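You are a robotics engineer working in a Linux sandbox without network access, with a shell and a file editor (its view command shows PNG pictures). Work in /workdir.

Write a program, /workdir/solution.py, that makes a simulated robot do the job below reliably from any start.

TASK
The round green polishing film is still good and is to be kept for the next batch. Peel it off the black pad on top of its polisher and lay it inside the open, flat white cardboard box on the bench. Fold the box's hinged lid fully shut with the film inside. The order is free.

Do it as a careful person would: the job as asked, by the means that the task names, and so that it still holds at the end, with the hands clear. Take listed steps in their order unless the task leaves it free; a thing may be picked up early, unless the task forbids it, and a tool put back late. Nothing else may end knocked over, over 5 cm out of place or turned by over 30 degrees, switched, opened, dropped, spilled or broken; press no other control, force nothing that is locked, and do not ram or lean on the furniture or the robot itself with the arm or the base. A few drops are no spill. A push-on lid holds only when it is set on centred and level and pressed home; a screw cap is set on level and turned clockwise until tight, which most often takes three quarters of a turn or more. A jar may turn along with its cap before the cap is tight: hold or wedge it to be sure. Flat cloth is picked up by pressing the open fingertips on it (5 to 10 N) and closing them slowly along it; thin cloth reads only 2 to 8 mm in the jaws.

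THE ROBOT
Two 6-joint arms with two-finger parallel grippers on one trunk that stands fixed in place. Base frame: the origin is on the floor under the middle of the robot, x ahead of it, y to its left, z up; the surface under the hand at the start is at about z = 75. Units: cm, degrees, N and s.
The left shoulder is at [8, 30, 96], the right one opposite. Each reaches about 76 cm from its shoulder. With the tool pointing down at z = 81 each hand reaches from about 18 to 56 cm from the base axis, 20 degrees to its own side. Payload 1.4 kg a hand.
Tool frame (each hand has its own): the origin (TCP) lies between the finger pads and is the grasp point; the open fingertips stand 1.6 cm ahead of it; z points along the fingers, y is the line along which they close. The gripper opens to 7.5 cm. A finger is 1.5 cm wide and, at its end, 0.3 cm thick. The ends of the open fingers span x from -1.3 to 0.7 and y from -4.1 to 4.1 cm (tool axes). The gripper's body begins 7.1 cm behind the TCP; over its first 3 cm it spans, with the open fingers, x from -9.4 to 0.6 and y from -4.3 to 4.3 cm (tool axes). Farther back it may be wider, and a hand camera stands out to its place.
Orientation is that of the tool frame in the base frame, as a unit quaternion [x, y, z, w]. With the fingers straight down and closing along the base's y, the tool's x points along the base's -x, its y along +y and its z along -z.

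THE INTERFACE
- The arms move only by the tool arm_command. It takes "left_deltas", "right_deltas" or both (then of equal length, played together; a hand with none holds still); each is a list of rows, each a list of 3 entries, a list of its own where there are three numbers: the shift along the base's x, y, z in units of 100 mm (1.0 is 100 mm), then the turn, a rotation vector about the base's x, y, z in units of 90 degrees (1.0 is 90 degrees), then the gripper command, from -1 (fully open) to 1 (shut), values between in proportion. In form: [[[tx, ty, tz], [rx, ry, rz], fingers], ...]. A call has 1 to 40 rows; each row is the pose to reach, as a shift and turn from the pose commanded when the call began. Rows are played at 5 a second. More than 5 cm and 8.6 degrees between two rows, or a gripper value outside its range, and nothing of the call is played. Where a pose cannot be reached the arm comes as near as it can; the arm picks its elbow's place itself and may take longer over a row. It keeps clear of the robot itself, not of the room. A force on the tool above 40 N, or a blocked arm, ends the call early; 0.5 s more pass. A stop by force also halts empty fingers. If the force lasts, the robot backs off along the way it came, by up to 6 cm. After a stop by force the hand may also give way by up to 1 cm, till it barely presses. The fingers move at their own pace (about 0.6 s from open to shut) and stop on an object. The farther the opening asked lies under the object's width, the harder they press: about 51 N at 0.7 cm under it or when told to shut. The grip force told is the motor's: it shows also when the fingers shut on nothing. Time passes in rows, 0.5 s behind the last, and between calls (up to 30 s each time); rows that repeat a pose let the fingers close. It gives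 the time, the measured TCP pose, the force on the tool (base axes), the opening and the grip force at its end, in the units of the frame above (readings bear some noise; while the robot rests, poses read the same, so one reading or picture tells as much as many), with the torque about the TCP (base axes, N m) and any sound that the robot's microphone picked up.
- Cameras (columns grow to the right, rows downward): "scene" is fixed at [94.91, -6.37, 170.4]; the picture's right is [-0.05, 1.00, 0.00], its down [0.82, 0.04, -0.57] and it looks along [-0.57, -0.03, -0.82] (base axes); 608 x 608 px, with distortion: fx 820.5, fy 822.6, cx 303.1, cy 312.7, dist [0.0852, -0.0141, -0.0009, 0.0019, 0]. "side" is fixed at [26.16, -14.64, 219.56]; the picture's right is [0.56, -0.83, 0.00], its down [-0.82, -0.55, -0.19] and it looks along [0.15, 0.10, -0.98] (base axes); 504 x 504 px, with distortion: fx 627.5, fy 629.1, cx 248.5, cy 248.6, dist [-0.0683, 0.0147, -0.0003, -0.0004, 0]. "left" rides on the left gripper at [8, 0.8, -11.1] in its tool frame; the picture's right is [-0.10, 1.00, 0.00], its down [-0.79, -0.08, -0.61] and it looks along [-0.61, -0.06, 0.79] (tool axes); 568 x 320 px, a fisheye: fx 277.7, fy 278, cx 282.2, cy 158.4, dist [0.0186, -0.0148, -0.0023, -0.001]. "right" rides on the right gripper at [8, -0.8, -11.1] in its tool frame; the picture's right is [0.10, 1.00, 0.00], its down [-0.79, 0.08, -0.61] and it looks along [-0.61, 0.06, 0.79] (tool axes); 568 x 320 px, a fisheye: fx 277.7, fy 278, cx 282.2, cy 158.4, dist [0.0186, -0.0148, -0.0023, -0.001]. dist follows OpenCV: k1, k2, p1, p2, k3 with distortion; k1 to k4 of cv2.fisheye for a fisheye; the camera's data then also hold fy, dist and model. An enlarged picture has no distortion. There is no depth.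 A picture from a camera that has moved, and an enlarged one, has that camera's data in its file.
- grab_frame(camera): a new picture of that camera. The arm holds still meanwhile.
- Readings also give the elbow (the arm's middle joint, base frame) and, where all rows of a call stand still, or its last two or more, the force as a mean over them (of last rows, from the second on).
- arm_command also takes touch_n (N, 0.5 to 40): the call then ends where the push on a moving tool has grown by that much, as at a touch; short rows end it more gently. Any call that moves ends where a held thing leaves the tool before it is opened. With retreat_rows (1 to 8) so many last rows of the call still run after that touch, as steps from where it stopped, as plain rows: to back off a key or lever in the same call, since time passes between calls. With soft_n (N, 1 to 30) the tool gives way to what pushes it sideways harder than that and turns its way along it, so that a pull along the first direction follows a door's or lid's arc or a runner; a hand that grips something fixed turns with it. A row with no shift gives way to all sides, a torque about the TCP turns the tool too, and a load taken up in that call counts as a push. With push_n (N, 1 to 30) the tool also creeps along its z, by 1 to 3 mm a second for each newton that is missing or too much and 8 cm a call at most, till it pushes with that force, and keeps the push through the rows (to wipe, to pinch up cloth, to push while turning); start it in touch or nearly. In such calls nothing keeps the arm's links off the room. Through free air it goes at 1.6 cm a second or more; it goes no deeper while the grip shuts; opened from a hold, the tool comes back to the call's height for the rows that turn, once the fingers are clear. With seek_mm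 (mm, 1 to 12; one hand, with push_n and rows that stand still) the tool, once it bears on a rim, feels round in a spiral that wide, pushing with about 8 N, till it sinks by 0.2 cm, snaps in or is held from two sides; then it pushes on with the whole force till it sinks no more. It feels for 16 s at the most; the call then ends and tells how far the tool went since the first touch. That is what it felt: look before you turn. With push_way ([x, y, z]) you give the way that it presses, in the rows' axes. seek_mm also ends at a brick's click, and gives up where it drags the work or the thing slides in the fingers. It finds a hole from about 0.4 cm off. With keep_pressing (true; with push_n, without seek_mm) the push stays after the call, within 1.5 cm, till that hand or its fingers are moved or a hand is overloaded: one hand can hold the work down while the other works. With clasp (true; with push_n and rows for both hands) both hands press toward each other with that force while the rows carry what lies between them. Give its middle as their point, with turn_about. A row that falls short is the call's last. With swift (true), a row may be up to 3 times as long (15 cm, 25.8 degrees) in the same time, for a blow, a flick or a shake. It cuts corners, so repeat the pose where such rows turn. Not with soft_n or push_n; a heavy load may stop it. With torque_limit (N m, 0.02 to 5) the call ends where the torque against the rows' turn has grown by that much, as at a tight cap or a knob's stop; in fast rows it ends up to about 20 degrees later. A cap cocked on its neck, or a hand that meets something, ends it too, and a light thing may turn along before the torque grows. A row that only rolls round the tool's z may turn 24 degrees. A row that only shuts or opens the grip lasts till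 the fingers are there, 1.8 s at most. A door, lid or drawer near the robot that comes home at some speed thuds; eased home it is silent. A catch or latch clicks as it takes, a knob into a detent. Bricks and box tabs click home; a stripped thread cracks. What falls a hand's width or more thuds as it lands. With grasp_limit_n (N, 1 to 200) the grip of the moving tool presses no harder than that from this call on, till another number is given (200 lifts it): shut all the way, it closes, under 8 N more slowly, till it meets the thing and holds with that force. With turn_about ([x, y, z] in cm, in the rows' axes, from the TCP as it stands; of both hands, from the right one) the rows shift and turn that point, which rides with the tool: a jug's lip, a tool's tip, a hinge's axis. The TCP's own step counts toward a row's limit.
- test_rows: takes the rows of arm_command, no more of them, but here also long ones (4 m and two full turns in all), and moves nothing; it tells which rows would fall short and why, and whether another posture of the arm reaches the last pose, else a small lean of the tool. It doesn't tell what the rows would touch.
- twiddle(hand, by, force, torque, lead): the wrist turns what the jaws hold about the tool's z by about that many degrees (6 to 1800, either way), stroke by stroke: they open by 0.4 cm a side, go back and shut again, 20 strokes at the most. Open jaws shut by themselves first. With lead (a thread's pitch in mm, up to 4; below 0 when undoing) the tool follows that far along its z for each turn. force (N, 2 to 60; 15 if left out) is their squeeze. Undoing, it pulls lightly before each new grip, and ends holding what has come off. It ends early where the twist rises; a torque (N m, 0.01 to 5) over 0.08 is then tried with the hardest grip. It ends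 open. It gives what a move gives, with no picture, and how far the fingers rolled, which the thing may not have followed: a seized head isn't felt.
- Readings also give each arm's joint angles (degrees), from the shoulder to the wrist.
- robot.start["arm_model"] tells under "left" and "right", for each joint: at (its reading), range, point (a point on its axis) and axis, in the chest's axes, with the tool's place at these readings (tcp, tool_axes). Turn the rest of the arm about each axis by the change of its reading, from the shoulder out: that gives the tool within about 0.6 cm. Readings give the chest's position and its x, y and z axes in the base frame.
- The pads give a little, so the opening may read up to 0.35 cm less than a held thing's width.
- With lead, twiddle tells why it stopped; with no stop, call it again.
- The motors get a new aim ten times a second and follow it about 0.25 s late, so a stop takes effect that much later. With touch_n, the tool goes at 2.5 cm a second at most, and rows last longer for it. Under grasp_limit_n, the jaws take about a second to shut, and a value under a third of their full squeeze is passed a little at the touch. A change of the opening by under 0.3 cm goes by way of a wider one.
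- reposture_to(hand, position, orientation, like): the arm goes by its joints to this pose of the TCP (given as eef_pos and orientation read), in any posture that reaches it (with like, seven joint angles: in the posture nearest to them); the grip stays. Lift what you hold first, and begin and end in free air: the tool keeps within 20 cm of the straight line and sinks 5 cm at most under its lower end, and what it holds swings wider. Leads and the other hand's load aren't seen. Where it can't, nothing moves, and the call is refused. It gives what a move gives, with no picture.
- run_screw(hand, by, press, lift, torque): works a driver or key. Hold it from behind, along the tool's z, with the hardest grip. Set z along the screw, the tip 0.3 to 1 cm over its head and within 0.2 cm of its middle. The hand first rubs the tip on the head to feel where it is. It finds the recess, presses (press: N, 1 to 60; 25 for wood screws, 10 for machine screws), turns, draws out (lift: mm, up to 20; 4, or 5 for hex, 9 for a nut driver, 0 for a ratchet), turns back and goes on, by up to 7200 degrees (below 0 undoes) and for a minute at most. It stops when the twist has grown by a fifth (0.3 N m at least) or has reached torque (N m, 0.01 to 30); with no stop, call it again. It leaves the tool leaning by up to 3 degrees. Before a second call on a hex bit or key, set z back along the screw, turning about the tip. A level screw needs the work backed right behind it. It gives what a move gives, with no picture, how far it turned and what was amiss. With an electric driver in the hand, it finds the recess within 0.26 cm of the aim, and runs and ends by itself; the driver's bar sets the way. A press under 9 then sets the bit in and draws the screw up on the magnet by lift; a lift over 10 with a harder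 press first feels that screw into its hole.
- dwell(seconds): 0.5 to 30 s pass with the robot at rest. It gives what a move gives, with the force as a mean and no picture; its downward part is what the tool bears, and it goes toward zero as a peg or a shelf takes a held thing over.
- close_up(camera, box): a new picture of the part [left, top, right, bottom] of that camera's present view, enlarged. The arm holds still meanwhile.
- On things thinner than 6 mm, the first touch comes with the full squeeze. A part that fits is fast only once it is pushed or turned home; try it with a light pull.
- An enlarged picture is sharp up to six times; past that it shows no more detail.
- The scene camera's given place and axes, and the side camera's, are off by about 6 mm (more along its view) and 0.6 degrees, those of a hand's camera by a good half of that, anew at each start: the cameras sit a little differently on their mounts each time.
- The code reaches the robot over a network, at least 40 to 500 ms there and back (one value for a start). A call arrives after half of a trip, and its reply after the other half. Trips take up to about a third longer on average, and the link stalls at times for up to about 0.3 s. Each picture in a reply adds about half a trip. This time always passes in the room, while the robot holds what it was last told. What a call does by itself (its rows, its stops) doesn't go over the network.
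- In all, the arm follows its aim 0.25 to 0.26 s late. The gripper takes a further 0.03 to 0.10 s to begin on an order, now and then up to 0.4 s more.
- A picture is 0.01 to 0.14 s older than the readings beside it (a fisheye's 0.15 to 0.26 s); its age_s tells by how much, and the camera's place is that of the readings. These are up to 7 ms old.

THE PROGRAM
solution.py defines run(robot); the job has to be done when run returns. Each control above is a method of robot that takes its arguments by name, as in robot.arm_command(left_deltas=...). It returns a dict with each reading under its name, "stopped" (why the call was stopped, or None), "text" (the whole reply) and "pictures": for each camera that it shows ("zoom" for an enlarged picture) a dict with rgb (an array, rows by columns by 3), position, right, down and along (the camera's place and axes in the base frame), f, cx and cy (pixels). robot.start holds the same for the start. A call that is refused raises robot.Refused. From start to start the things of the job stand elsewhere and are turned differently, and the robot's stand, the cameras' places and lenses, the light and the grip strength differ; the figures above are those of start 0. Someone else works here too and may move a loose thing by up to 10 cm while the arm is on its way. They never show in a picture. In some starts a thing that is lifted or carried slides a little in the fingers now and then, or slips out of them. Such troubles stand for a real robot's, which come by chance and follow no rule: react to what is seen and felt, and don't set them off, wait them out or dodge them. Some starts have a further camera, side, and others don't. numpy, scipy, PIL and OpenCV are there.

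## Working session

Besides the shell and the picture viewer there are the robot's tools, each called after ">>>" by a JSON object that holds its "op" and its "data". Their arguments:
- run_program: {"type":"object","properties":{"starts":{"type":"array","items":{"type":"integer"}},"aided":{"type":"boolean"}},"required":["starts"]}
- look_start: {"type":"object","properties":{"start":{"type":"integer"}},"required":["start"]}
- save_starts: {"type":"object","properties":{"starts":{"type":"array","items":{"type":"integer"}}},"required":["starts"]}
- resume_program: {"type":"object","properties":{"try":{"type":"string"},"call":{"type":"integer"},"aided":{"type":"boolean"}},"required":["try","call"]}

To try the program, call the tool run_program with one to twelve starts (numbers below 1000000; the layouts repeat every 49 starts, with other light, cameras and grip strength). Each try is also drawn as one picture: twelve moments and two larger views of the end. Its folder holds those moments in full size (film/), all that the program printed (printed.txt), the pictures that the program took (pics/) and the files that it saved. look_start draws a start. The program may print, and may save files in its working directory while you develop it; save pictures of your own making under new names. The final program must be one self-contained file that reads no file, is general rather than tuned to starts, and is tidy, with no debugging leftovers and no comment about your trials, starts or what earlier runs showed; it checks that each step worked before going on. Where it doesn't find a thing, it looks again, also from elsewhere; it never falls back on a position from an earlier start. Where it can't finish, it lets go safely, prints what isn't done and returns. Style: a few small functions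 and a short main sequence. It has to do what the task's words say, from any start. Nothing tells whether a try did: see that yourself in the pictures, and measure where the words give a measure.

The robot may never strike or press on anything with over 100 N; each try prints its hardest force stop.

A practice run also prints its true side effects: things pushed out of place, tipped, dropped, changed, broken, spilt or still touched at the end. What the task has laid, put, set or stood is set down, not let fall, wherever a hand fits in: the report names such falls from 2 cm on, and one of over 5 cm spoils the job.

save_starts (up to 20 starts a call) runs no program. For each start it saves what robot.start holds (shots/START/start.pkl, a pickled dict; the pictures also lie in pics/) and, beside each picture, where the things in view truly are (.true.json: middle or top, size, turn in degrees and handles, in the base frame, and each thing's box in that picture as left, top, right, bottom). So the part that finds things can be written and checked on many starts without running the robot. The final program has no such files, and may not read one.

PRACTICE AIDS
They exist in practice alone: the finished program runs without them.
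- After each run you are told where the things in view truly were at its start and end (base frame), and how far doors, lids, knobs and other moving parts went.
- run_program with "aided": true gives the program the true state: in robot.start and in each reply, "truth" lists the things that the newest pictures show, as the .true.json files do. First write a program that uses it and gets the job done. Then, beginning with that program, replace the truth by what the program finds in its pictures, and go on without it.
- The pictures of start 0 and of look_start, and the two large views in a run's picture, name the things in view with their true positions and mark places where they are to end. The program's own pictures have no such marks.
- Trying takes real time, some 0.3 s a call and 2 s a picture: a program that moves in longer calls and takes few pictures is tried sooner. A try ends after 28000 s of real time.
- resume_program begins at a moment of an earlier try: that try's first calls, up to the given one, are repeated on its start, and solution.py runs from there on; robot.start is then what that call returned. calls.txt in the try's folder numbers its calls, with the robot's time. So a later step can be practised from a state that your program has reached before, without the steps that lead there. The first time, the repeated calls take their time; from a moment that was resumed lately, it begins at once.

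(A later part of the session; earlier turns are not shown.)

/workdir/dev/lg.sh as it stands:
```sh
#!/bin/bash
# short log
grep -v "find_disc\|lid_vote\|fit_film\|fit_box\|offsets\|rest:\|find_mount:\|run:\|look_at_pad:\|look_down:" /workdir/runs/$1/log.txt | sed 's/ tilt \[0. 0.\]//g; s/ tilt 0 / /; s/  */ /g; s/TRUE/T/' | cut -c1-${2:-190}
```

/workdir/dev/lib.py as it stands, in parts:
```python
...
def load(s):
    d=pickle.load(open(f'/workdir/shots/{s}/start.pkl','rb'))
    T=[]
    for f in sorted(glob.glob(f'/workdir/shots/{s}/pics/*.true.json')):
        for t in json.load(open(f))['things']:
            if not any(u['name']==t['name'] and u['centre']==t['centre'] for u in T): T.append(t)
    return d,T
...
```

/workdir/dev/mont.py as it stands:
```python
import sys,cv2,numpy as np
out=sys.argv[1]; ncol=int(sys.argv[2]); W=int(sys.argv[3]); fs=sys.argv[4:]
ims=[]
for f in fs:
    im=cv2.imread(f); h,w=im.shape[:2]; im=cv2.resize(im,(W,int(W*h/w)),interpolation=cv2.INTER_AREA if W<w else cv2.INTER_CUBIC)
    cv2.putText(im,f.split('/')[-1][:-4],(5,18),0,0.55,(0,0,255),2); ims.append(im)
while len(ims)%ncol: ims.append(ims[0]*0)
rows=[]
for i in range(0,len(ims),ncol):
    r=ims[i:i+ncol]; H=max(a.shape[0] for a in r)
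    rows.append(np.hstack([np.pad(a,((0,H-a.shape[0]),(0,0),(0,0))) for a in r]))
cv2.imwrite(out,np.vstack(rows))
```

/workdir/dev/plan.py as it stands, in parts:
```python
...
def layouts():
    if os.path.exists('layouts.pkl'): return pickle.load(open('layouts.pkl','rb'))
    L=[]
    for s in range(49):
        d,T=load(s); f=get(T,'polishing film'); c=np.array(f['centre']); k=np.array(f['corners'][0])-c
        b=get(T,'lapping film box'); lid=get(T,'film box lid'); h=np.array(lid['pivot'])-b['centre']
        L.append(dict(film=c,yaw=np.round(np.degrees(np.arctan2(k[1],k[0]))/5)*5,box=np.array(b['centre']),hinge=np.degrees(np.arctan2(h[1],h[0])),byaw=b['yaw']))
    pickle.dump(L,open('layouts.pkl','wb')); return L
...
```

```bash
cd /workdir; echo == 19; grep -n "" runs/020_start19/log.txt | tail -42 | cut -c1-170; echo == 24; cat runs/020_start24/log.txt | cut -c1-250; echo == 46;  dev/lg.sh 020_start46 200 | tail -62
```

```text
== 19
122:#93 lay_film:684+ r t 168.6 cmd [54.11 -3.23 78.18] lag [0.34 0.04 0.74] dR [ 0.5 -0.6 -0.4] w 0.15 F [0.6 1.9 3. ] cl 3.0 el 85
123:#94 lay_film:684+ r t 169.6 cmd [53.77 -3.27 77.44] lag [0.3  0.02 0.62] dR [ 0.6 -0.5 -0.7] w 0.15 F [-3.6 -3.1  4.1] cl 2.3 el 87
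124:   #96 fit_box -> <[58.37 -0.41 74.95] yaw 123.4 tilt [-0.2 -0.3]> clear 0.51 [0.34 0.41 0.74 0.56] 
125:   offsets [ 0.7 -0.1 -0.4  0.9  0.3  1.3]
126:   #96 on_bench -> <[58.33 -0.42 74.96] yaw 123.3 tilt [0. 0.]> TRUE film [59.1, -1.0, 75.8] top 77.7 box [58.7, -1.4, 75.7] yaw 33.0 tilt 0 hinge 124 lid 125.0 inbox
127:#97 lay_film:691+ r t 171.2 cmd [54.06 -3.19 78.18] lag [ 0.01 -0.09 -0.03] dR [ 0.1  0.1 -0.3] w 0.15 F [-1.8 -0.7  0.3] cl 2.7 el 87
128:#98 let_go:670 r t 173.0 cmd [54.06 -3.19 78.18] lag [ 0.01 -0.08 -0.04] dR [ 0.1  0.1 -0.2] w 2.24 F [0.1 0.1 0.2] cl 2.3 el 87
129:#99 let_go:671 r t 175.4 cmd [52.18 -4.42 80.86] lag [ 0.13  0.01 -0.45] dR [-0.   0.1 -0.1] w 2.24 F [ 5.   3.3 -3.3] cl 2.6 el 88
130:#100 let_go:672 r t 177.7 cmd [55.86 -2.   86.58] lag [-0.05 -0.13 -0.12] dR [ 0.1  0.  -0.1] w 2.24 F [-5.2 -2.8 -0.6] cl 4.0 el 77
131:#101 let_go:673 r t 179.5 cmd [55.86 -2.   86.58] lag [-0.04 -0.12 -0.11] dR [ 0.1  0.  -0.1] w 0.0 F [-3.2 -2.7 -0.2] cl 4.5 el 77
132:   #101 lay_film -> <[58.33 -0.42 74.96] yaw 123.3 tilt [0. 0.]> TRUE film [58.9, -1.1, 75.5] top 75.7 box [58.7, -1.4, 75.7] yaw 33.0 tilt 0 hinge 124 lid 125.0 inbo
133:   #103 fit_box -> <[58.28 -0.61 75.1 ] yaw 123.1 tilt [-0.1 -0.2]> clear 0.65 [0.4  0.77 0.82 0.64] 
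134:   #103 find_disc -> 37.71 <[58.28 -0.11 75.5 ] yaw 0.0 tilt [0. 0.]> 
135:   #103 fit_film -> <[58.46 -0.26 75.65] yaw 123.1 tilt [0.5 0.9]> clear 0.58 [0.58 0.64 0.56 0.54] 
136:   offsets [ 0.7 -0.1 -0.4  0.9  0.4  1.3]
137:   #103 on_bench -> <[58.26 -0.62 75.08] yaw 123.1 tilt [0. 0.]> TRUE film [58.9, -1.1, 75.5] top 75.7 box [58.7, -1.4, 75.7] yaw 33.0 tilt 0 hinge 124 lid 125.0 inbo
138:   #103 film_offset -> <[58.26 -0.62 75.08] yaw 123.1 tilt [0. 0.]> [ 0.2  -0.34  0.  ] TRUE film [58.9, -1.1, 75.5] top 75.7 box [58.7, -1.4, 75.7] yaw 33.0 tilt 0 h
139:   #103 centre_film -> <[58.26 -0.62 75.08] yaw 123.1 tilt [0. 0.]> TRUE film [58.9, -1.1, 75.5] top 75.7 box [58.7, -1.4, 75.7] yaw 33.0 tilt 0 hinge 124 lid 125.0 i
140:#104 shut_lid:773 r t 183.6 cmd [ 55.84  -2.   100.  ] lag [ 0.09 -0.17 -1.1 ] dR [-0.4  0.7 -0.1] w 0.0 F [ 0.2 -1.  -2.1] cl 5.0 el 57
141:#106 rest:475 r t 194.5 cmd [ 24.35 -34.92 103.  ] lag [ 0.28 -0.01  0.19] dR [-0.3 -0.3  0.4] w 0.0 F [ 1.  -1.2  1.4] cl 4.5 el 58
142:#108 look_out:480 l t 200.0 cmd [ 42.  30. 113.] lag [-0.04  0.03  0.08] dR [-0.3  0.3  0. ] w 0.0 F [2.4 1.  3.4] cl 28.9 el 99
143:#110 look_out:480 l t 203.1 cmd [ 38.63  14.79 113.  ] lag [0.13 0.08 0.03] dR [-0.3  0.   0.4] w 0.0 F [ 0.7 -0.8  2.2] cl 36.9 el 105
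144:   #111 fit_fingers -> <[-0.07  0.01 -0.39] yaw -0.2 tilt [-0.6 -0.3]> clear 0.82 [0.8  0.83 0.84 0.82] 
145:#112 look_down:486 l t 207.7 cmd [ 46.48  10.34 104.  ] lag [-0.15 -0.03  0.17] dR [ 0.3 -0.6 -0.1] w 0.0 F [-6.3  3.1 -4.7] cl 28.9 el 81
146:   #115 fit_box -> <[59.21 -4.42 77.33] yaw 31.0 tilt [-1.5  1.1]> clear 0.56 [0.81 0.08 0.61 0.76] 
147:   #115 lid_vote -> -0.53 
148:   #115 lid_vote -> 0.13 
149:   #115 lid_vote -> -0.12 
150:   #115 lid_vote -> -0.43 
151:#116 look_down:486 l t 210.8 cmd [ 49.09  17.02 104.  ] lag [ 0.01 -0.05  0.25] dR [ 0.  -0.4  0. ] w 0.0 F [-4.2  0.8 -1.4] cl 28.9 el 81
152:   #119 fit_box -> <[59.42 -3.91 77.36] yaw 30.9 tilt [-2.   0.9]> clear 0.41 [0.84 0.19 0.27 0.32] 
153:   #119 lid_vote -> -0.47 
154:   #119 lid_vote -> -0.56 
155:   #119 lid_vote -> 0.00 
156:   #119 lid_vote -> -0.20 
157:#120 look_down:486 l t 214.6 cmd [ 42.63   3.87 104.  ] lag [0.15 0.04 0.06] dR [-0.3 -0.2  0.4] w 0.0 F [0.7 0.4 1.3] cl 28.9 el 81
158:   #123 fit_box -> <[ 63.46 -25.25  74.55] yaw 39.9 tilt [0.4 3.1]> clear 0.05 [0.07 0.06 0.01 0.07] 
159:#124 look_down:486 l t 218.9 cmd [ 50.51  23.39 104.  ] lag [-0.07 -0.22 -0.07] dR [ 0.  -0.1 -0.6] w 0.0 F [-0.7 -1.1 -0.1] cl 28.9 el 81
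160:   #127 fit_box -> <[91.57 -4.65 74.63] yaw 13.0 tilt [ 2.3 -1.9]> clear 0.08 [0.06 0.03 0.04 0.19] 
161:#128 look_down:486 l t 224.3 cmd [ 37.8   -1.84 104.  ] lag [ 0.18  0.04 -0.07] dR [-0.1  0.1  0.3] w 0.0 F [ 0.9  1.  -0.4] cl 28.5 el 81
162:   #131 fit_box -> <[ 48.22 -13.54  74.97] yaw 43.9 tilt [-1.3 -2.2]> clear 0.08 [0.05 0.17 0.07 0.04] 
163:END TRUE film [58.9, -1.1, 75.5] top 75.7 box [58.7, -1.4, 75.7] yaw 33.0 tilt 0 hinge 124 lid 125.0 inbox [ 0.14 -0.33 -0.2 ]
== 24
TRUE film [76.9, 17.6, 101.9] top 101.9 box [53.5, -1.3, 75.7] yaw -167.0 tilt 0 hinge -78 lid 125.0
   !! stopped in row 26 (left hand): the force on the tool passed its limit at 40 N (the readings are from after the stop); the commanded pose is now the measured one ['stops so far: 1, the hardest at 40 N']
#1 rest:475 l t 5.9 cmd [ 24.35  34.92 103.  ] lag [21.97 -2.59 -2.54] dR [ -4.5 -10.4 -16.4] w 0.04 F [-1.9 -0.3 -1.9] cl 9.0 el 38
END TRUE film [41.9, 51.7, 101.9] top 101.9 box [53.5, -1.3, 75.7] yaw -167.0 tilt 0 hinge -78 lid 125.0
== 46
 choose pen 1.00 reach 4.0 clear 2.3 heading -31 tilt 72 q [ 26. 54. 44. 132. 53. -64.]
#46 peel_film:635 l t 113.9 cmd [ 60.78 39.36 113.03] lag [ 0.08 -0.16 0.37] dR [ 0.7 -0.7 0.2] w 0.0 F [-3.1 -3.3 -1.4] cl 2.6 el 44
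#47 peel_film:636 l t 116.2 cmd [ 63.76 37.54 107.03] lag [-0.26 0.05 0.88] dR [ 0.5 -0.9 -0.2] w 0.0 F [-0.2 0.6 2.4] cl 5.3 el 46
 #49 sight_film -> <[ 72.59 31.57 102.56] yaw -0.2 tilt [-1.5 0.2]> T film [73.3, 34.1, 101.9] top 101.9 box [59.3, 8.9, 75.7] yaw 125.0 hinge -145 lid 125.0
#50 peel_film:639+ l t 119.6 cmd [ 64.55 36.49 103.21] lag [-0.14 0.18 0.91] dR [ 0.3 -0.7 -0.4] w 2.2 F [0.9 1.4 2.2] cl 4.6 el 53
#51 peel_film:639+ l t 120.7 cmd [ 64.69 36.3 102.29] lag [-0.15 0.18 0.74] dR [ 0.2 -0.7 -0.4] w 2.2 F [0.4 1.2 1.7] cl 4.1 el 59
#52 peel_film:639+ l t 121.7 cmd [ 64.7 36.31 102.46] lag [-0.15 0.15 0.58] dR [-0.1 -0.7 -0.4] w 2.2 F [-2.5 -0.3 1.1] cl 4.1 el 59
#53 peel_film:639+ l t 122.6 cmd [ 64.69 36.34 102.62] lag [-0.09 0.17 0.38] dR [-0.1 -0.6 -0.1] w 2.2 F [-0.9 0.3 0.8] cl 4.2 el 58
#54 peel_film:640+ l t 124.5 cmd [ 67.11 34.92 103.21] lag [-0.24 0.08 0.6 ] dR [ 0.4 -0.7 -0.2] w 2.2 F [-6.8 -1.6 -0.6] cl 2.5 el 50
#55 peel_film:640+ l t 125.7 cmd [ 67.35 34.84 102.6 ] lag [-0.22 0.16 0.62] dR [ 0.3 -0.8 -0.1] w 2.2 F [-1.6 0.9 1.4] cl 1.9 el 50
#56 peel_film:642 l t 127.6 cmd [ 67.35 34.84 102.6 ] lag [-0.13 0.2 0.41] dR [ 0.1 -0.6 -0. ] w 0.16 F [-5. -0.8 -0.7] cl 2.8 el 50
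#57 peel_film:644 l t 130.1 cmd [ 67.35 34.84 106.6 ] lag [-0.11 0.15 -0.07] dR [ 0. -0.1 -0.1] w 0.16 F [-4.7 -0.4 -1.7] cl 3.2 el 41
#58 peel_film:645 l t 133.1 cmd [ 60.78 39.36 113.03] lag [ 0.45 -0.06 -0.96] dR [-0.3 1. 0.1] w 0.16 F [-1.1 -1.7 -2.5] cl 4.6 el 42
 #58 peel_film -> [ 0.17 -1.55 6.21] T film [66.0, 38.6, 107.5] top 111.3 box [59.3, 8.9, 75.7] yaw 125.0 hinge -145 lid 125.0
#60 look_out:480 l t 144.3 cmd [ 42. 29.83 113. ] lag [ 0.06 -0. 0.06] dR [-0.8 0.4 0.2] w 0.16 F [ 3.5 -0.2 2.5] cl 6.7 el 45
 #64 on_bench -> <[58.29 6.51 75.06] yaw -147.5> T film [54.0, 23.2, 98.3] top 103.8 box [59.3, 8.9, 75.7] yaw 125.0 hinge -145 lid 125.0
 #64 find_box -> <[58.29 6.51 75.06] yaw -147.5> T film [54.0, 23.2, 98.3] top 103.8 box [59.3, 8.9, 75.7] yaw 125.0 hinge -145 lid 125.0
 choose pen 1.75 reach 7.8 clear 1.9 heading -43 tilt 40 q [-14. 53. 67. 130. 18. -67.]
#65 lay_film:682 l t 158.7 cmd [56.23 8.63 92.7 ] lag [-0.35 -0.06 0.21] dR [ 0.6 -0.4 -0.8] w 0.16 F [-7.9 1. -0.2] cl 4.5 el 67
#66 lay_film:684+ l t 162.2 cmd [56.23 8.63 86.7 ] lag [ 0.05 -0.06 0.71] dR [ 0.4 -1.1 -0.6] w 0.16 F [-1.7 0.2 2.6] cl 2.1 el 68
#67 lay_film:684+ l t 163.3 cmd [56.18 8.7 85.99] lag [ 0.04 -0.13 0.55] dR [ 0.5 -0.9 -0.7] w 0.16 F [-4.9 1.1 0.7] cl 2.0 el 74
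#68 lay_film:684+ l t 164.2 cmd [56.19 8.77 86.15] lag [ 0.04 -0.13 0.42] dR [ 0.7 -0.8 -0.6] w 0.16 F [-4.8 0.1 1.4] cl 1.9 el 74
#71 lay_film:687 l t 167.2 cmd [56.23 8.63 92.7 ] lag [-0.12 0.04 -1.19] dR [ 0.5 0.9 -0.3] w 0.16 F [ 0.7 -0.3 -1.5] cl 2.1 el 67
 #75 on_bench -> <[58.35 6.61 75.08] yaw -147.4> T film [54.1, 22.8, 97.6] top 103.1 box [59.3, 8.9, 75.7] yaw 125.0 hinge -145 lid 125.0
 #75 find_box -> <[58.35 6.61 75.08] yaw -147.4> T film [54.1, 22.8, 97.6] top 103.1 box [59.3, 8.9, 75.7] yaw 125.0 hinge -145 lid 125.0
 choose pen 1.75 reach 7.8 clear 1.8 heading -42 tilt 40 q [-13. 53. 67. 130. 18. -67.]
#76 lay_film:682 l t 184.0 cmd [56.29 8.73 92.72] lag [-0.14 -0.1 0.25] dR [ 0.6 -0.4 -0.3] w 0.16 F [-3.6 0.6 0.5] cl 4.4 el 67
#77 lay_film:684+ l t 187.4 cmd [56.29 8.73 86.72] lag [ 0.17 -0.09 0.69] dR [ 0.5 -1. -0.2] w 0.16 F [-1.5 0.2 1.8] cl 2.0 el 68
#78 lay_film:684+ l t 188.6 cmd [56.12 8.82 86.02] lag [ 0.16 -0.2 0.66] dR [ 0.4 -1.4 -0.4] w 0.16 F [ 0. -0.6 2.1] cl 1.9 el 74
#81 lay_film:687 l t 191.5 cmd [56.29 8.73 92.72] lag [-0.1 -0.08 -0.88] dR [ 0.3 0.7 -0.3] w 0.16 F [ 6.2 -1.3 -1.2] cl 2.0 el 67
 #85 on_bench -> <[58.35 6.62 75.05] yaw -147.4> T film [53.9, 22.8, 97.6] top 103.2 box [59.3, 8.9, 75.7] yaw 125.0 hinge -145 lid 125.0
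 #85 find_box -> <[58.35 6.62 75.05] yaw -147.4> T film [53.9, 22.8, 97.6] top 103.2 box [59.3, 8.9, 75.7] yaw 125.0 hinge -145 lid 125.0
 choose pen 1.75 reach 7.8 clear 1.8 heading -42 tilt 40 q [-13. 53. 67. 130. 18. -67.]
#86 lay_film:682 l t 207.7 cmd [56.29 8.73 92.69] lag [-0.2 -0.06 0.29] dR [ 0.5 -0.6 -0.5] w 0.16 F [-7.8 1.8 0.1] cl 4.4 el 67
#87 lay_film:684+ l t 211.1 cmd [56.29 8.73 86.69] lag [ 0.13 -0.11 0.75] dR [ 0.4 -1.2 -0.5] w 0.16 F [ 0.1 -0.3 2.1] cl 2.0 el 68
#88 lay_film:684+ l t 212.2 cmd [56.16 8.84 85.94] lag [ 0.14 -0.13 0.59] dR [ 0.7 -1. -0.5] w 0.16 F [-2. 0.6 0.6] cl 1.9 el 74
#89 lay_film:684+ l t 213.2 cmd [56.15 8.86 86.1 ] lag [ 0.15 -0.17 0.54] dR [ 0.5 -0.8 -0.5] w 0.16 F [-0.4 -0.9 1.2] cl 1.9 el 74
 #91 on_bench -> <[58.43 6.64 75.08] yaw -146.6> T film [60.2, 8.0, 80.6] top 85.8 box [59.3, 8.9, 75.7] yaw 125.0 hinge -145 lid 125.0
#92 lay_film:684+ l t 215.4 cmd [56.34 8.73 84.71] lag [ 0.09 -0.27 0.34] dR [ 0.2 -0.5 -0. ] w 0.16 F [ 2.7 -1.5 0.4] cl 1.8 el 75
#93 lay_film:684+ l t 216.4 cmd [56.25 9. 84.37] lag [ 0.17 -0.24 0.56] dR [ 0.4 -0.8 0. ] w 0.16 F [-2.9 -0.6 0.9] cl 1.6 el 77
#94 lay_film:684+ l t 217.3 cmd [56.17 8.97 84.15] lag [ 0.23 -0.16 0.72] dR [ 0.3 -1.2 0.1] w 0.16 F [-0.9 -0.3 1.3] cl 1.7 el 77
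#95 lay_film:684+ l t 218.2 cmd [56.1 8.89 83.99] lag [ 0.2 -0.12 0.54] dR [ 0.1 -0.9 -0.1] w 0.16 F [-2.7 0. 1.3] cl 1.7 el 77
 #97 on_bench -> <[58.9 6.79 74.77] yaw -146.5> T film [60.2, 8.2, 79.5] top 84.3 box [59.3, 8.9, 75.7] yaw 125.0 hinge -145 lid 125.0 inbox [-0.34 1.09 3.8 ]
#98 lay_film:684+ l t 221.5 cmd [55.87 9.71 80.68] lag [ 0.25 -0.15 0.62] dR [ 0.1 -0.7 -0.2] w 0.16 F [-2.3 0.1 2.4] cl 1.3 el 78
#99 lay_film:684+ l t 222.7 cmd [55.62 9.86 80.06] lag [ 0.23 -0.2 0.54] dR [ 0. -0.7 -0.3] w 0.16 F [-3.6 0.6 1.6] cl 1.3 el 81
#102 lay_film:687 l t 226.8 cmd [56.81 8.88 92.4 ] lag [-0.07 0.26 -1.16] dR [ 0.5 0.8 -0.4] w 0.16 F [-1.4 -0.6 -4.1] cl 1.3 el 67
 #106 on_bench -> <[58.53 7.49 74.94] yaw -145.2> T film [54.5, 23.0, 97.4] top 103.0 box [59.3, 8.9, 75.7] yaw 125.0 hinge -145 lid 125.0
 #106 find_box -> <[58.53 7.49 74.94] yaw -145.2> T film [54.5, 23.0, 97.4] top 103.0 box [59.3, 8.9, 75.7] yaw 125.0 hinge -145 lid 125.0
 choose pen 1.75 reach 8.4 clear 1.3 heading -40 tilt 40 q [-13. 54. 69. 129. 17. -68.]
#107 lay_film:682 l t 243.1 cmd [56.39 9.53 92.57] lag [-0.17 -0.13 0.31] dR [ 0.8 -0.6 -0.7] w 0.16 F [ 0.4 -1.6 0.6] cl 4.2 el 70
#108 lay_film:684+ l t 246.2 cmd [56.39 9.53 86.57] lag [ 0.07 -0.04 0.69] dR [ 0.4 -1. -0.5] w 0.16 F [-0.7 0.3 2.5] cl 1.6 el 71
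#109 lay_film:684+ l t 247.4 cmd [56.32 9.57 85.88] lag [ 0.1 -0.11 0.6 ] dR [ 0.3 -0.9 -0.4] w 0.16 F [-7.2 -0.6 1.4] cl 1.5 el 77
 #111 on_bench -> <[58.28 6.55 75.11] yaw -146.2> T film [60.1, 9.6, 80.9] top 86.1 box [59.3, 8.9, 75.7] yaw 125.0 hinge -145 lid 125.0
#112 lay_film:684+ l t 249.6 cmd [56.18 8.62 84.74] lag [0.2 0.23 0.7 ] dR [-0.1 -0.6 0.1] w 0.16 F [0.3 0. 3.1] cl 1.6 el 77
#113 lay_film:684+ l t 250.7 cmd [55.98 8.39 84.05] lag [0.26 0.13 0.7 ] dR [-0.3 -0.8 -0.3] w 0.16 F [-1.5 0.9 2.3] cl 2.2 el 78
 #115 on_bench -> <[58.69 6.44 74.8 ] yaw -146.5> T film [60.4, 8.5, 79.6] top 84.4 box [59.3, 8.9, 75.7] yaw 125.0 hinge -145 lid 125.0 inbox [-0.68 0.95 3.9 ]
#116 lay_film:684+ l t 253.8 cmd [55.66 9.36 80.71] lag [ 0.35 -0.2 0.74] dR [ 0.3 -0.6 -0.2] w 0.16 F [ 3.1 -1.5 0.8] cl 1.7 el 78
#117 lay_film:684+ l t 254.9 cmd [55.3 9.55 79.96] lag [ 0.26 -0.15 0.59] dR [ 0.5 -0.9 -0.3] w 0.16 F [-0.2 -0.1 2.6] cl 1.8 el 82
#118 lay_film:684+ l t 255.9 cmd [55.4 9.5 80.11] lag [ 0.16 -0.13 0.46] dR [ 0.4 -1.1 -0.2] w 0.16 F [-2.3 0.3 1.3] cl 1.7 el 82
#119 lay_film:684+ l t 256.8 cmd [55.49 9.48 80.25] lag [ 0.12 -0.11 0.45] dR [ 0.4 -1.1 -0.2] w 0.16 F [-5.4 0.6 1.5] cl 1.6 el 81
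#122 lay_film:687 l t 260.9 cmd [56.6 8.52 92.44] lag [-0.01 0.24 -1.07] dR [ 0.5 0.6 -0.4] w 0.16 F [-0.6 0.2 -3.1] cl 1.6 el 68
END T film [60.2, 9.4, 85.4] top 90.8 box [59.3, 8.9, 75.7] yaw 125.0 hinge -145 lid 125.0
```

View /workdir/runs/020_start24/film.png

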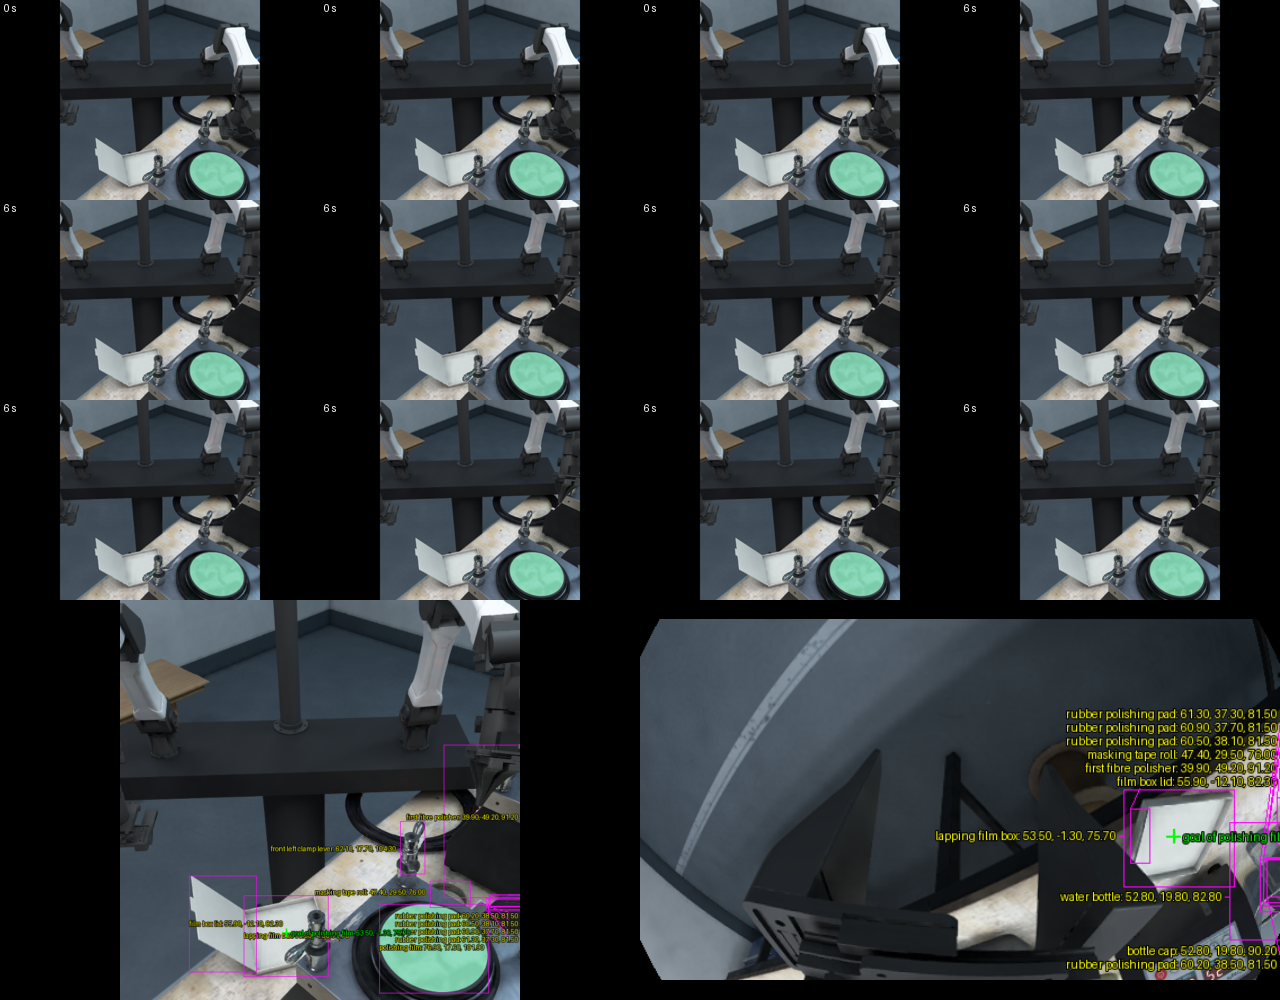

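```bash
cd /workdir; cat dev/plan.py | head -90; python3 - <<'P'
import pickle,glob,numpy as np
np.set_printoptions(precision=1,suppress=True,linewidth=200)
L=pickle.load(open('dev/layouts.pkl','rb'))
print(L[0].keys())
for s in range(49):
    d=pickle.load(open(f'shots/{s}/start.pkl','rb'))
    o=''
    for n in ('left','right'):
        p=np.array(d[n+'_eef_pos'])
        if np.linalg.norm(p-[40,30*(1 if n=='left' else -1),89])>2: o+=f' {n} {p} {np.array(d[n+"_orientation"]).round(2).tolist()}'
    print(s,np.array(L[s]['film'])[:2],round(L[s]['yaw']),o, end=' | ' if not o else '\n')
P
```

```text
import numpy as np, pickle, os
from scipy.spatial.transform import Rotation as Rot
from lib import load,get
def tool(yaw,tilt,roll=0):
    return (Rot.from_euler('z',yaw,degrees=True)*Rot.from_euler('y',180-tilt,degrees=True)*Rot.from_euler('z',roll,degrees=True))
def ik(side,p,R):
    """returns dict of joint values (deg) + stretch"""
    M=R.as_matrix(); W=p-M@[4.42,0,16.6]-[6,30*side,96]
    q1=np.arctan2(W[1],W[0]); M=Rot.from_euler('z',-q1).as_matrix()@M
    z=M[:,2]; q5=np.arcsin(z[1]); ph=np.arctan2(z[0],-z[2])
    a=np.hypot(W[0],W[1])-2-7.41*np.sin(ph); b=W[2]+7.41*np.cos(ph); D=np.hypot(a,b)
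    c=np.clip((D*D-26.4**2-25.22**2)/(2*26.4*25.22),-1,1); e=np.arccos(c)
    up=np.arctan2(b,a)+np.arctan2(25.22*np.sin(e),26.4+25.22*np.cos(e))
    x0=np.array([-np.cos(ph),0,-np.sin(ph)]); q6=np.arctan2(np.cross(x0,M[:,0])@z,x0@M[:,0])
    q2=90-np.degrees(up); q3=np.degrees(e)+13.76; q4=180-np.degrees(ph)-q2-q3
    return np.array([np.degrees(q1),q2,q3,q4,np.degrees(q5),np.degrees(q6),D])
def margin(q): # degrees-like margin
    return min((51.6-q[6])*5,88-abs(q[3]),88-abs(q[4]),118-abs(q[5]),175-q[2],q[1]+88,118-q[1])
def hand(w,side):
    P=[];tag=[]
    def box(x,y,z,t,st=1.0):
        g=np.stack(np.meshgrid(*[np.linspace(a,b,int(abs(b-a)/st)+2) for a,b in (x,y,z)]),-1).reshape(-1,3); P.append(g);tag.extend([t]*len(g))
    box((-9.4,.6),(-4.3,4.3),(-7.1,-9.5),'body',1.5); box((-7.3,-1.5),(-2.9,2.9),(-10,-24),'motor',2); box((7.2,10.2),(side*.8-1.3,side*.8+1.3),(-10.4,-13.4),'cam')
    box((-1.5,7.5),(side*.6-.5,side*.6+.5),(-11.5,-12.7),'stalk')
    for s in(1,-1):
        for z in np.arange(1.6,-7.1,-0.86):
            t=min(1,(1.6-z)/6.6); x0=np.interp(z,[-7,-5.5,-4,1.6],[-8.3,-8.3,-4.6,-.8])
            box((x0,.6),(s*w/2,s*(w/2+.3+2.3*t)),(z,z),'tip' if z>-1.5 else 'finger')
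    return np.vstack(P),np.array(tag)
def seg(P,a,b):
    a=np.array(a,float);b=np.array(b,float);t=np.clip((P-a)@(b-a)/((b-a)@(b-a)),0,1);return np.linalg.norm(P-a-t[:,None]*(b-a),axis=1)
def cyl(P,c,r,z):
    a=np.hypot(P[:,0]-c[0],P[:,1]-c[1])-r;b=P[:,2]-z
    return np.minimum(np.maximum(a,b),0)+np.hypot(np.maximum(a,0),np.maximum(b,0))
def bx(P,c,h):
    d=abs(P-c)-h; return np.minimum(d.max(1),0)+np.linalg.norm(np.maximum(d,0),axis=1)
def env(P):
    """P in polisher frame (film centre origin, z absolute)"""
    D={}
    posts=[(-10.2,-9.6),(-10,9.2),(8.6,-9.8),(8.8,9)]
    D['post']=np.min([np.minimum(cyl(P,c,1.7,103),cyl(P,c,1.3,107.3)) for c in posts],0)
    D['lever']=np.min([seg(P,(-10.2,-9.6,104),(-9.7,-14.3,105.1))-.9,seg(P,(-10,9.2,104),(-11.4,13.6,105.1))-.9]+[seg(P,(*c,102.7),(c[0]*.78,c[1]*.78,102.7))-.45 for c in posts],0)
    slope=(P[:,0]+12.7)*-.91+(P[:,2]-94)*.43
    D['body']=np.maximum(bx(P,[-3.5,-.2,86.75],[14.7,11.9,11.75]),np.minimum(slope,-12.7-P[:,0]))
    D['platen']=np.minimum(cyl(P,(0,0),7.4,101.3),cyl(P,(-.7,-.3),9.1,99.8))
    D['bottle']=cyl(P,(-15.5,18.6),2.8,91); D['tub']=bx(P,[-20.8,-31.6,80],[6.5,8,5])
    return D
def layouts():
    if os.path.exists('layouts.pkl'): return pickle.load(open('layouts.pkl','rb'))
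    L=[]
    for s in range(49):
        d,T=load(s); f=get(T,'polishing film'); c=np.array(f['centre']); k=np.array(f['corners'][0])-c
        b=get(T,'lapping film box'); lid=get(T,'film box lid'); h=np.array(lid['pivot'])-b['centre']
        L.append(dict(film=c,yaw=np.round(np.degrees(np.arctan2(k[1],k[0]))/5)*5,box=np.array(b['centre']),hinge=np.degrees(np.arctan2(h[1],h[0])),byaw=b['yaw']))
    pickle.dump(L,open('layouts.pkl','wb')); return L
def clear(l,side,p,R,w,skip=()):
    H,tag=hand(w,side); k=~np.isin(tag,skip); H,tag=H[k],tag[k]
    P=Rot.from_euler('z',-l['yaw'],degrees=True).apply(R.apply(H)+p-l['film']*[1,1,0]); D=env(P)
    n=min(D,key=lambda n:D[n].min()); return round(D[n].min(),1),n,str(tag[D[n].argmin()])
def U(y): return np.array([np.cos(np.radians(y)),np.sin(np.radians(y)),0])
def liddist(l,P,ang=125):
    Q=Rot.from_euler('z',-l['hinge'],degrees=True).apply(P-l['box']*[1,1,0])-[7,0,76.5]
    e=np.array([-np.cos(np.radians(ang)),0,np.sin(np.radians(ang))]); n=np.array([e[2],0,-e[0]])
    return bx(np.c_[Q@e,Q[:,1],Q@n],[7.5,0,0],[7.6,7.1,.1])
dict_keys(['film', 'yaw', 'box', 'hinge', 'byaw'])
0 [71.8 -6.9] 0  | 1 [66.8  8.1] 0  | 2 [71.8 -6.9] 0  | 3 [71.8 -6.9] 0  | 4 [71.8 -6.9] 0  | 5 [71.8  3.1] 0  | 6 [71.8 -6.9] 0  | 7 [61.8  3.1] 0  | 8 [71.8 -6.9] 0  | 9 [ 66.8 -11.9] 0  left [30.6 30.  88.4] [0.0, 1.0, -0.0, 0.0]
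10 [62.8 31.7] 45  left [39.  21.9 88.9] [0.0, 1.0, -0.0, 0.01]
11 [71.8 -6.9] 0  | 12 [71.8 -6.9] 0  | 13 [71.8  3.1] 0  | 14 [71.8 -6.9] 0  | 15 [71.8 -1.9] 0  | 16 [76.9 24.6] 45  | 17 [66.8 -6.9] 0  left [30.7 29.8 88.5] [0.0, 1.0, -0.0, 0.0]
18 [71.8 -6.9] 0  | 19 [ 74.1 -27.4] -45  | 20 [71.8 -6.9] 0  | 21 [66.8 -1.9] 0  | 22 [ 60.  -48.6] -45  | 23 [66.8  3.1] 0  | 24 [76.9 17.6] 45  left [49.9 30.2 88.8] [-0.0, 1.0, 0.0, 0.0]
25 [71.8 -6.9] 0  | 26 [71.8 -1.9] 0  | 27 [66.8  3.1] 0  | 28 [71.8  3.1] 0  left [30.7 30.  88.5] [0.0, 1.0, 0.0, 0.0]
29 [66.8 -1.9] 0  | 30 [71.8 -1.9] 0  | 31 [71.8 -6.9] 0  | 32 [71.8 13.1] 0  | 33 [71.8 -6.9] 0  | 34 [71.8 -6.9] 0  | 35 [ 66.8 -11.9] 0  left [30.7 30.  88.4] [0.0, 1.0, 0.0, 0.0]
36 [71.8  3.1] 0  | 37 [71.8  3.1] 0  | 38 [71.8 -6.9] 0  | 39 [71.8 -6.9] 0  | 40 [71.8 -6.9] 0  | 41 [71.8  3.1] 0  | 42 [71.8 -6.9] 0  | 43 [71.8  3.1] 0  | 44 [ 71.8 -16.9] 0  | 45 [61.8  3.1] 0  | 46 [76.9 31.7] 45  | 47 [61.8  3.1] 0  | 48 [61.8 -6.9] 0  left [30.3 30.  88.6] [0.0, 1.0, 0.0, -0.01]
```

```bash
cd /workdir; grep "fit_box" runs/020_start46/log.txt | cut -c1-130; echo; grep "fit_box" runs/020_start10/log.txt | cut -c1-130; ls runs/020_start46/pics | tail -32 | grep png | tr '\n' ' '; dev/lg.sh 020_start46 170 | head -42
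```

```text
   #12 fit_box -> <[60.33  9.02 75.04] yaw 34.0 tilt [-2.2 -0.8]> clear 0.62 [0.78 0.67 0.4  0.63] 
   #64 fit_box -> <[58.27  6.48 75.11] yaw 32.4 tilt [-0.6  0.8]> clear 0.47 [0.35 0.66 0.5  0.39] 
   #70 fit_box -> <[58.29  6.95 75.68] yaw -148.3 tilt [-0.5  2.3]> clear 0.38 [0.   0.37 0.38 0.75] 
   #75 fit_box -> <[58.34  6.58 75.12] yaw 32.5 tilt [-0.7  0.6]> clear 0.51 [0.38 0.68 0.55 0.45] 
   #80 fit_box -> <[58.18  6.88 75.71] yaw -148.2 tilt [-0.5  1.7]> clear 0.38 [0.   0.34 0.41 0.75] 
   #85 fit_box -> <[58.35  6.6  75.07] yaw 32.6 tilt [-0.6  0.6]> clear 0.49 [0.38 0.66 0.51 0.42] 
   #91 fit_box -> <[58.21  6.91 75.64] yaw -148.2 tilt [-0.8  1.9]> clear 0.39 [0.06 0.38 0.37 0.75] 
   #97 fit_box -> <[59.19  6.92 74.66] yaw -147.1 tilt [-0.4  3.4]> clear 0.39 [0.14 0.43 0.26 0.73] 
   #101 fit_box -> <[58.43  6.43 75.05] yaw -146.4 tilt [ 0.5 -0.4]> clear 0.30 [0.19 0.4  0.09 0.51] 
   #106 fit_box -> <[58.52  7.51 74.93] yaw 34.8 tilt [-0.5 -1.3]> clear 0.52 [0.39 0.68 0.61 0.41] 
   #111 fit_box -> <[58.21  6.54 75.16] yaw -146.2 tilt [ 0.3 -0.1]> clear 0.40 [0.05 0.44 0.37 0.75] 
   #115 fit_box -> <[58.85  6.51 74.75] yaw -146.7 tilt [-0.2  2.6]> clear 0.39 [0.14 0.45 0.24 0.74] 
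   #121 fit_box -> <[58.27  6.39 75.16] yaw -146.0 tilt [ 1.2 -1.2]> clear 0.32 [0.25 0.42 0.11 0.48] 

   #12 fit_box -> <[45.53  9.   76.25] yaw 17.7 tilt [-3.2  1.5]> clear 0.77 [0.83 0.81 0.8  0.64] 
   #50 fit_box -> <[43.16 10.08 74.86] yaw 16.8 tilt [ 0.3 -0.4]> clear 0.76 [0.82 0.81 0.81 0.6 ] 
   #55 fit_box -> <[42.7  9.9 74.7] yaw -72.8 tilt [-0.  -0.3]> clear 0.73 [0.46 0.78 0.85 0.85] 
   #59 fit_box -> <[42.55 10.   74.97] yaw -72.9 tilt [-0.1 -0.1]> clear 0.70 [0.33 0.78 0.85 0.85] 
   #64 fit_box -> <[42.44  9.98 74.89] yaw -73.0 tilt [-0.3  0.1]> clear 0.61 [0.26 0.76 0.82 0.62] 
   #68 fit_box -> <[42.48 10.03 74.91] yaw -73.2 tilt [-0.4  0.3]> clear 0.59 [0.4  0.76 0.81 0.39] 
   #75 fit_box -> <[42.59 10.29 75.05] yaw -73.2 tilt [0.2 0.1]> clear 0.73 [0.43 0.79 0.83 0.86] 
   #86 fit_box -> <[44.42 10.86 75.37] yaw 16.5 tilt [-1.6  0.4]> clear 0.69 [0.82 0.75 0.82 0.36] 
108_zoom.png 114_left.png 115_zoom.png 120_left.png 121_zoom.png 125_left.png 126_zoom.png 129_left.png 130_left.png 132_zoom.png 136_left.png 138_zoom.png 141_left.png 142_zoom.png 147_left.png 148_zoom.png T film [76.9, 31.7, 101.9] top 101.9 box [59.3, 8.9, 75.7] yaw 125.0 hinge -145 lid 125.0
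 #3 find_pad -> <[ 76.74 29.57 103.03] yaw 43.6> T film [76.9, 31.7, 101.9] top 101.9 box [59.3, 8.9, 75.7] yaw 125.0 hinge -145 lid 125.0
#5 look_out:480 l t 19.4 cmd [ 42. 30. 113.] lag [ 0.05 0.15 -0.01] dR [-0.3 0.4 0.2] w 0.0 F [1. 0.8 2. ] cl 17.5 el 99
#7 look_out:480 l t 22.7 cmd [ 38.63 14.79 113. ] lag [ 0.05 -0.09 0.13] dR [-0. -0.1 -0.1] w 0.0 F [3. 0.1 1.2] cl 17.7 el 105
 #8 fit_fingers -> <[ 0.02 -0.1 -0.36] yaw 0.2 tilt [-0.7 -0. ]> clear 0.74 [0.75 0.79 0.69 0.73] 
 #12 on_bench -> <[59.85 8.68 74.96] yaw -146.1> T film [76.9, 31.7, 101.9] top 101.9 box [59.3, 8.9, 75.7] yaw 125.0 hinge -145 lid 125.0
 #12 find_box -> <[59.85 8.68 74.96] yaw -146.1> T film [76.9, 31.7, 101.9] top 101.9 box [59.3, 8.9, 75.7] yaw 125.0 hinge -145 lid 125.0
#13 look_out:480 l t 34.4 cmd [ 42. 29.78 113. ] lag [ 0.06 -0.18 0. ] dR [-0.1 0.4 -0.5] w 0.0 F [ 3.2 -1.2 3.5] cl 9.7 el 82
 #16 sight_film -> <[ 76.99 31.9 102.69] yaw -0.1 tilt [-0.7 -1.3]> T film [76.9, 31.7, 101.9] top 101.9 box [59.3, 8.9, 75.7] yaw 125.0 hinge -145 lid 125.0
 #16 calibrate -> <[ 76.64 29.66 102.4 ] yaw 43.6> T film [76.9, 31.7, 101.9] top 101.9 box [59.3, 8.9, 75.7] yaw 125.0 hinge -145 lid 125.0
 choose pen 1.88 reach 3.6 clear 2.2 heading -31 tilt 82 q [ 18. 49. 41. 110. 49. 9.]
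 #19 sight_film -> <[ 76.64 29.66 102.4 ] yaw -0.5 tilt [-0.1 -0.2]> T film [76.9, 31.7, 101.9] top 101.9 box [59.3, 8.9, 75.7] yaw 125.0 hinge -145 lid 125.0
#20 slide_film:608 l t 50.5 cmd [ 68.27 37.9 111.32] lag [-0.17 -0.28 0.3 ] dR [ 0.2 -0.1 0.1] w 0.0 F [-2.5 -1.2 0.6] cl 3.4 el 42
#21 slide_film:609 l t 53.5 cmd [ 73.09 32.83 104.82] lag [-0.31 0.15 0.23] dR [ 0.2 0.2 -0.2] w 0.0 F [-10.1 -1.2 -2.1] cl 2.3 el 40
#22 slide_film:610 l t 55.2 cmd [ 73.09 32.83 103.62] lag [-0.16 0.11 0.99] dR [ 0.4 -0.7 -0.2] w 0.0 F [-0.6 0.4 1.4] cl 2.2 el 41
#23 slide_film:611+ l t 56.4 cmd [ 73.09 32.83 103.3 ] lag [-0.15 0.12 1. ] dR [ 0.4 -0.8 -0.3] w 0.0 F [-0.2 1.4 1.7] cl 2.2 el 43
#24 slide_film:611+ l t 57.3 cmd [ 73.09 32.83 103. ] lag [-0.05 0.15 1.11] dR [ 0.5 -0.9 -0.2] w 0.0 F [3.6 1.3 2.1] cl 2.2 el 44
#25 slide_film:611+ l t 58.2 cmd [ 73.09 32.83 102.81] lag [-0.14 0.14 0.87] dR [ 0.4 -0.7 -0.2] w 0.0 F [0.9 0.5 2.1] cl 2.2 el 44
#26 slide_film:611+ l t 59.4 cmd [ 73.09 32.83 102.38] lag [-0.05 0.17 1.19] dR [ 0.5 -1.3 -0.2] w 0.0 F [6.7 2.5 2.4] cl 2.2 el 45
#27 slide_film:612 l t 62.7 cmd [ 70.54 35.51 102.38] lag [ 0.52 -0.75 1.15] dR [ 0.4 -2.4 -0.8] w 0.0 F [8.3 0.1 1.7] cl 2.2 el 46
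#28 slide_film:613 l t 65.3 cmd [ 71.1 34.93 106.32] lag [-0.04 -0.22 -0.36] dR [-0.2 0. -0.4] w 0.0 F [-5.3 -1.3 -2.6] cl 2.7 el 45
#29 slide_film:614 l t 67.5 cmd [ 68.27 37.9 111.32] lag [ 0.31 -0.09 -1.31] dR [-0.6 1. 0.3] w 0.0 F [-5.5 -3.1 -3.5] cl 3.3 el 42
 #32 sight_film -> <[ 74.73 30.78 102.42] yaw 0.7 tilt [-0.4 -0. ]> T film [74.9, 33.1, 101.9] top 101.9 box [59.3, 8.9, 75.7] yaw 125.0 hinge -145 lid 125.0
#33 slide_film:608 l t 81.6 cmd [ 68.27 37.9 111.32] lag [-0.12 -0.21 0.34] dR [ 0.5 -0.3 0.1] w 0.0 F [5.2 1.8 2.6] cl 3.4 el 42
#34 slide_film:609 l t 84.6 cmd [ 73.09 32.83 104.82] lag [-0.33 0.12 0.32] dR [ 0.2 0.1 -0.3] w 0.0 F [-11.4 -3.5 -1.4] cl 2.3 el 40
#35 slide_film:610 l t 86.4 cmd [ 73.09 32.83 103.62] lag [-0.06 0.19 1.03] dR [ 0.4 -0.8 -0.3] w 0.0 F [0. 0.6 2.3] cl 2.2 el 41
#36 slide_film:611+ l t 87.3 cmd [ 73.09 32.83 103.34] lag [-0.11 0.16 0.88] dR [ 0.3 -0.5 -0.3] w 0.0 F [-0.2 -0.4 1.9] cl 2.2 el 43
#37 slide_film:611+ l t 88.4 cmd [ 73.09 32.83 102.93] lag [-0.09 0.14 0.89] dR [ 0.3 -0.5 -0.3] w 0.0 F [-1.9 -0.6 0.5] cl 2.2 el 44
#38 slide_film:611+ l t 89.5 cmd [ 73.09 32.83 102.52] lag [-0.02 0.16 1.07] dR [ 0.4 -0.9 -0.3] w 0.0 F [0.7 0.5 1.3] cl 2.2 el 45
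#39 slide_film:611+ l t 90.5 cmd [ 73.09 32.83 102.28] lag [0.07 0.14 1.3 ] dR [ 0.5 -1.6 -0.3] w 0.0 F [8.1 3.4 3.1] cl 2.1 el 45
#40 slide_film:612 l t 93.4 cmd [ 70.9 35.13 102.28] lag [ 0.55 -0.68 1.24] dR [ 0.5 -2.6 -0.9] w 0.0 F [7. 1.2 2.1] cl 2.1 el 46
#41 slide_film:613 l t 95.9 cmd [ 71.46 34.55 106.32] lag [-0.04 -0.18 0.16] dR [-0.1 -0.3 -0.5] w 0.0 F [-5. -1.3 -0.8] cl 2.6 el 44
#42 slide_film:614 l t 98.1 cmd [ 68.27 37.9 111.32] lag [ 0.38 -0.09 -1.26] dR [-0.6 1.1 0.1] w 0.0 F [ 0.2 0.3 -3. ] cl 3.3 el 42
 #45 sight_film -> <[ 73.08 31.84 102.38] yaw -0.6 tilt [-1. 0.3]> T film [73.3, 34.1, 101.9] top 101.9 box [59.3, 8.9, 75.7] yaw 125.0 hinge -145 lid 125.0
 #45 slide_film -> <[ 73.08 31.84 102.38] yaw -0.6 tilt [-1. 0.3]> T film [73.3, 34.1, 101.9] top 101.9 box [59.3, 8.9, 75.7] yaw 125.0 hinge -145 lid 125.0
 choose pen 1.00 reach 4.0 clear 2.3 heading -31 tilt 72 q [ 26. 54. 44. 132. 53. -64.]
#46 peel_film:635 l t 113.9 cmd [ 60.78 39.36 113.03] lag [ 0.08 -0.16 0.37] dR [ 0.7 -0.7 0.2] w 0.0 F [-3.1 -3.3 -1.4] cl 2.6 el 44
#47 peel_film:636 l t 116.2 cmd [ 63.76 37.54 107.03] lag [-0.26 0.05 0.88] dR [ 0.5 -0.9 -0.2] w 0.0 F [-0.2 0.6 2.4] cl 5.3 el 46
 #49 sight_film -> <[ 72.59 31.57 102.56] yaw -0.2 tilt [-1.5 0.2]> T film [73.3, 34.1, 101.9] top 101.9 box [59.3, 8.9, 75.7] yaw 125.0 hinge -145 lid 125.0
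#50 peel_film:639+ l t 119.6 cmd [ 64.55 36.49 103.21] lag [-0.14 0.18 0.91] dR [ 0.3 -0.7 -0.4] w 2.2 F [0.9 1.4 2.2] cl 4.6 el 53
#51 peel_film:639+ l t 120.7 cmd [ 64.69 36.3 102.29] lag [-0.15 0.18 0.74] dR [ 0.2 -0.7 -0.4] w 2.2 F [0.4 1.2 1.7] cl 4.1 el 59
#52 peel_film:639+ l t 121.7 cmd [ 64.7 36.31 102.46] lag [-0.15 0.15 0.58] dR [-0.1 -0.7 -0.4] w 2.2 F [-2.5 -0.3 1.1] cl 4.1 el 59
```

```bash
cd /workdir/runs/020_start46/pics; python3 ../../../dev/mont.py ../../../dev/m.png 3 480 132_zoom.png 138_zoom.png 142_zoom.png 148_zoom.png 147_left.png $(ls ../../020_start19/pics/*zoom.png | tail -5 | head -1)
```

```text
(no output)
```

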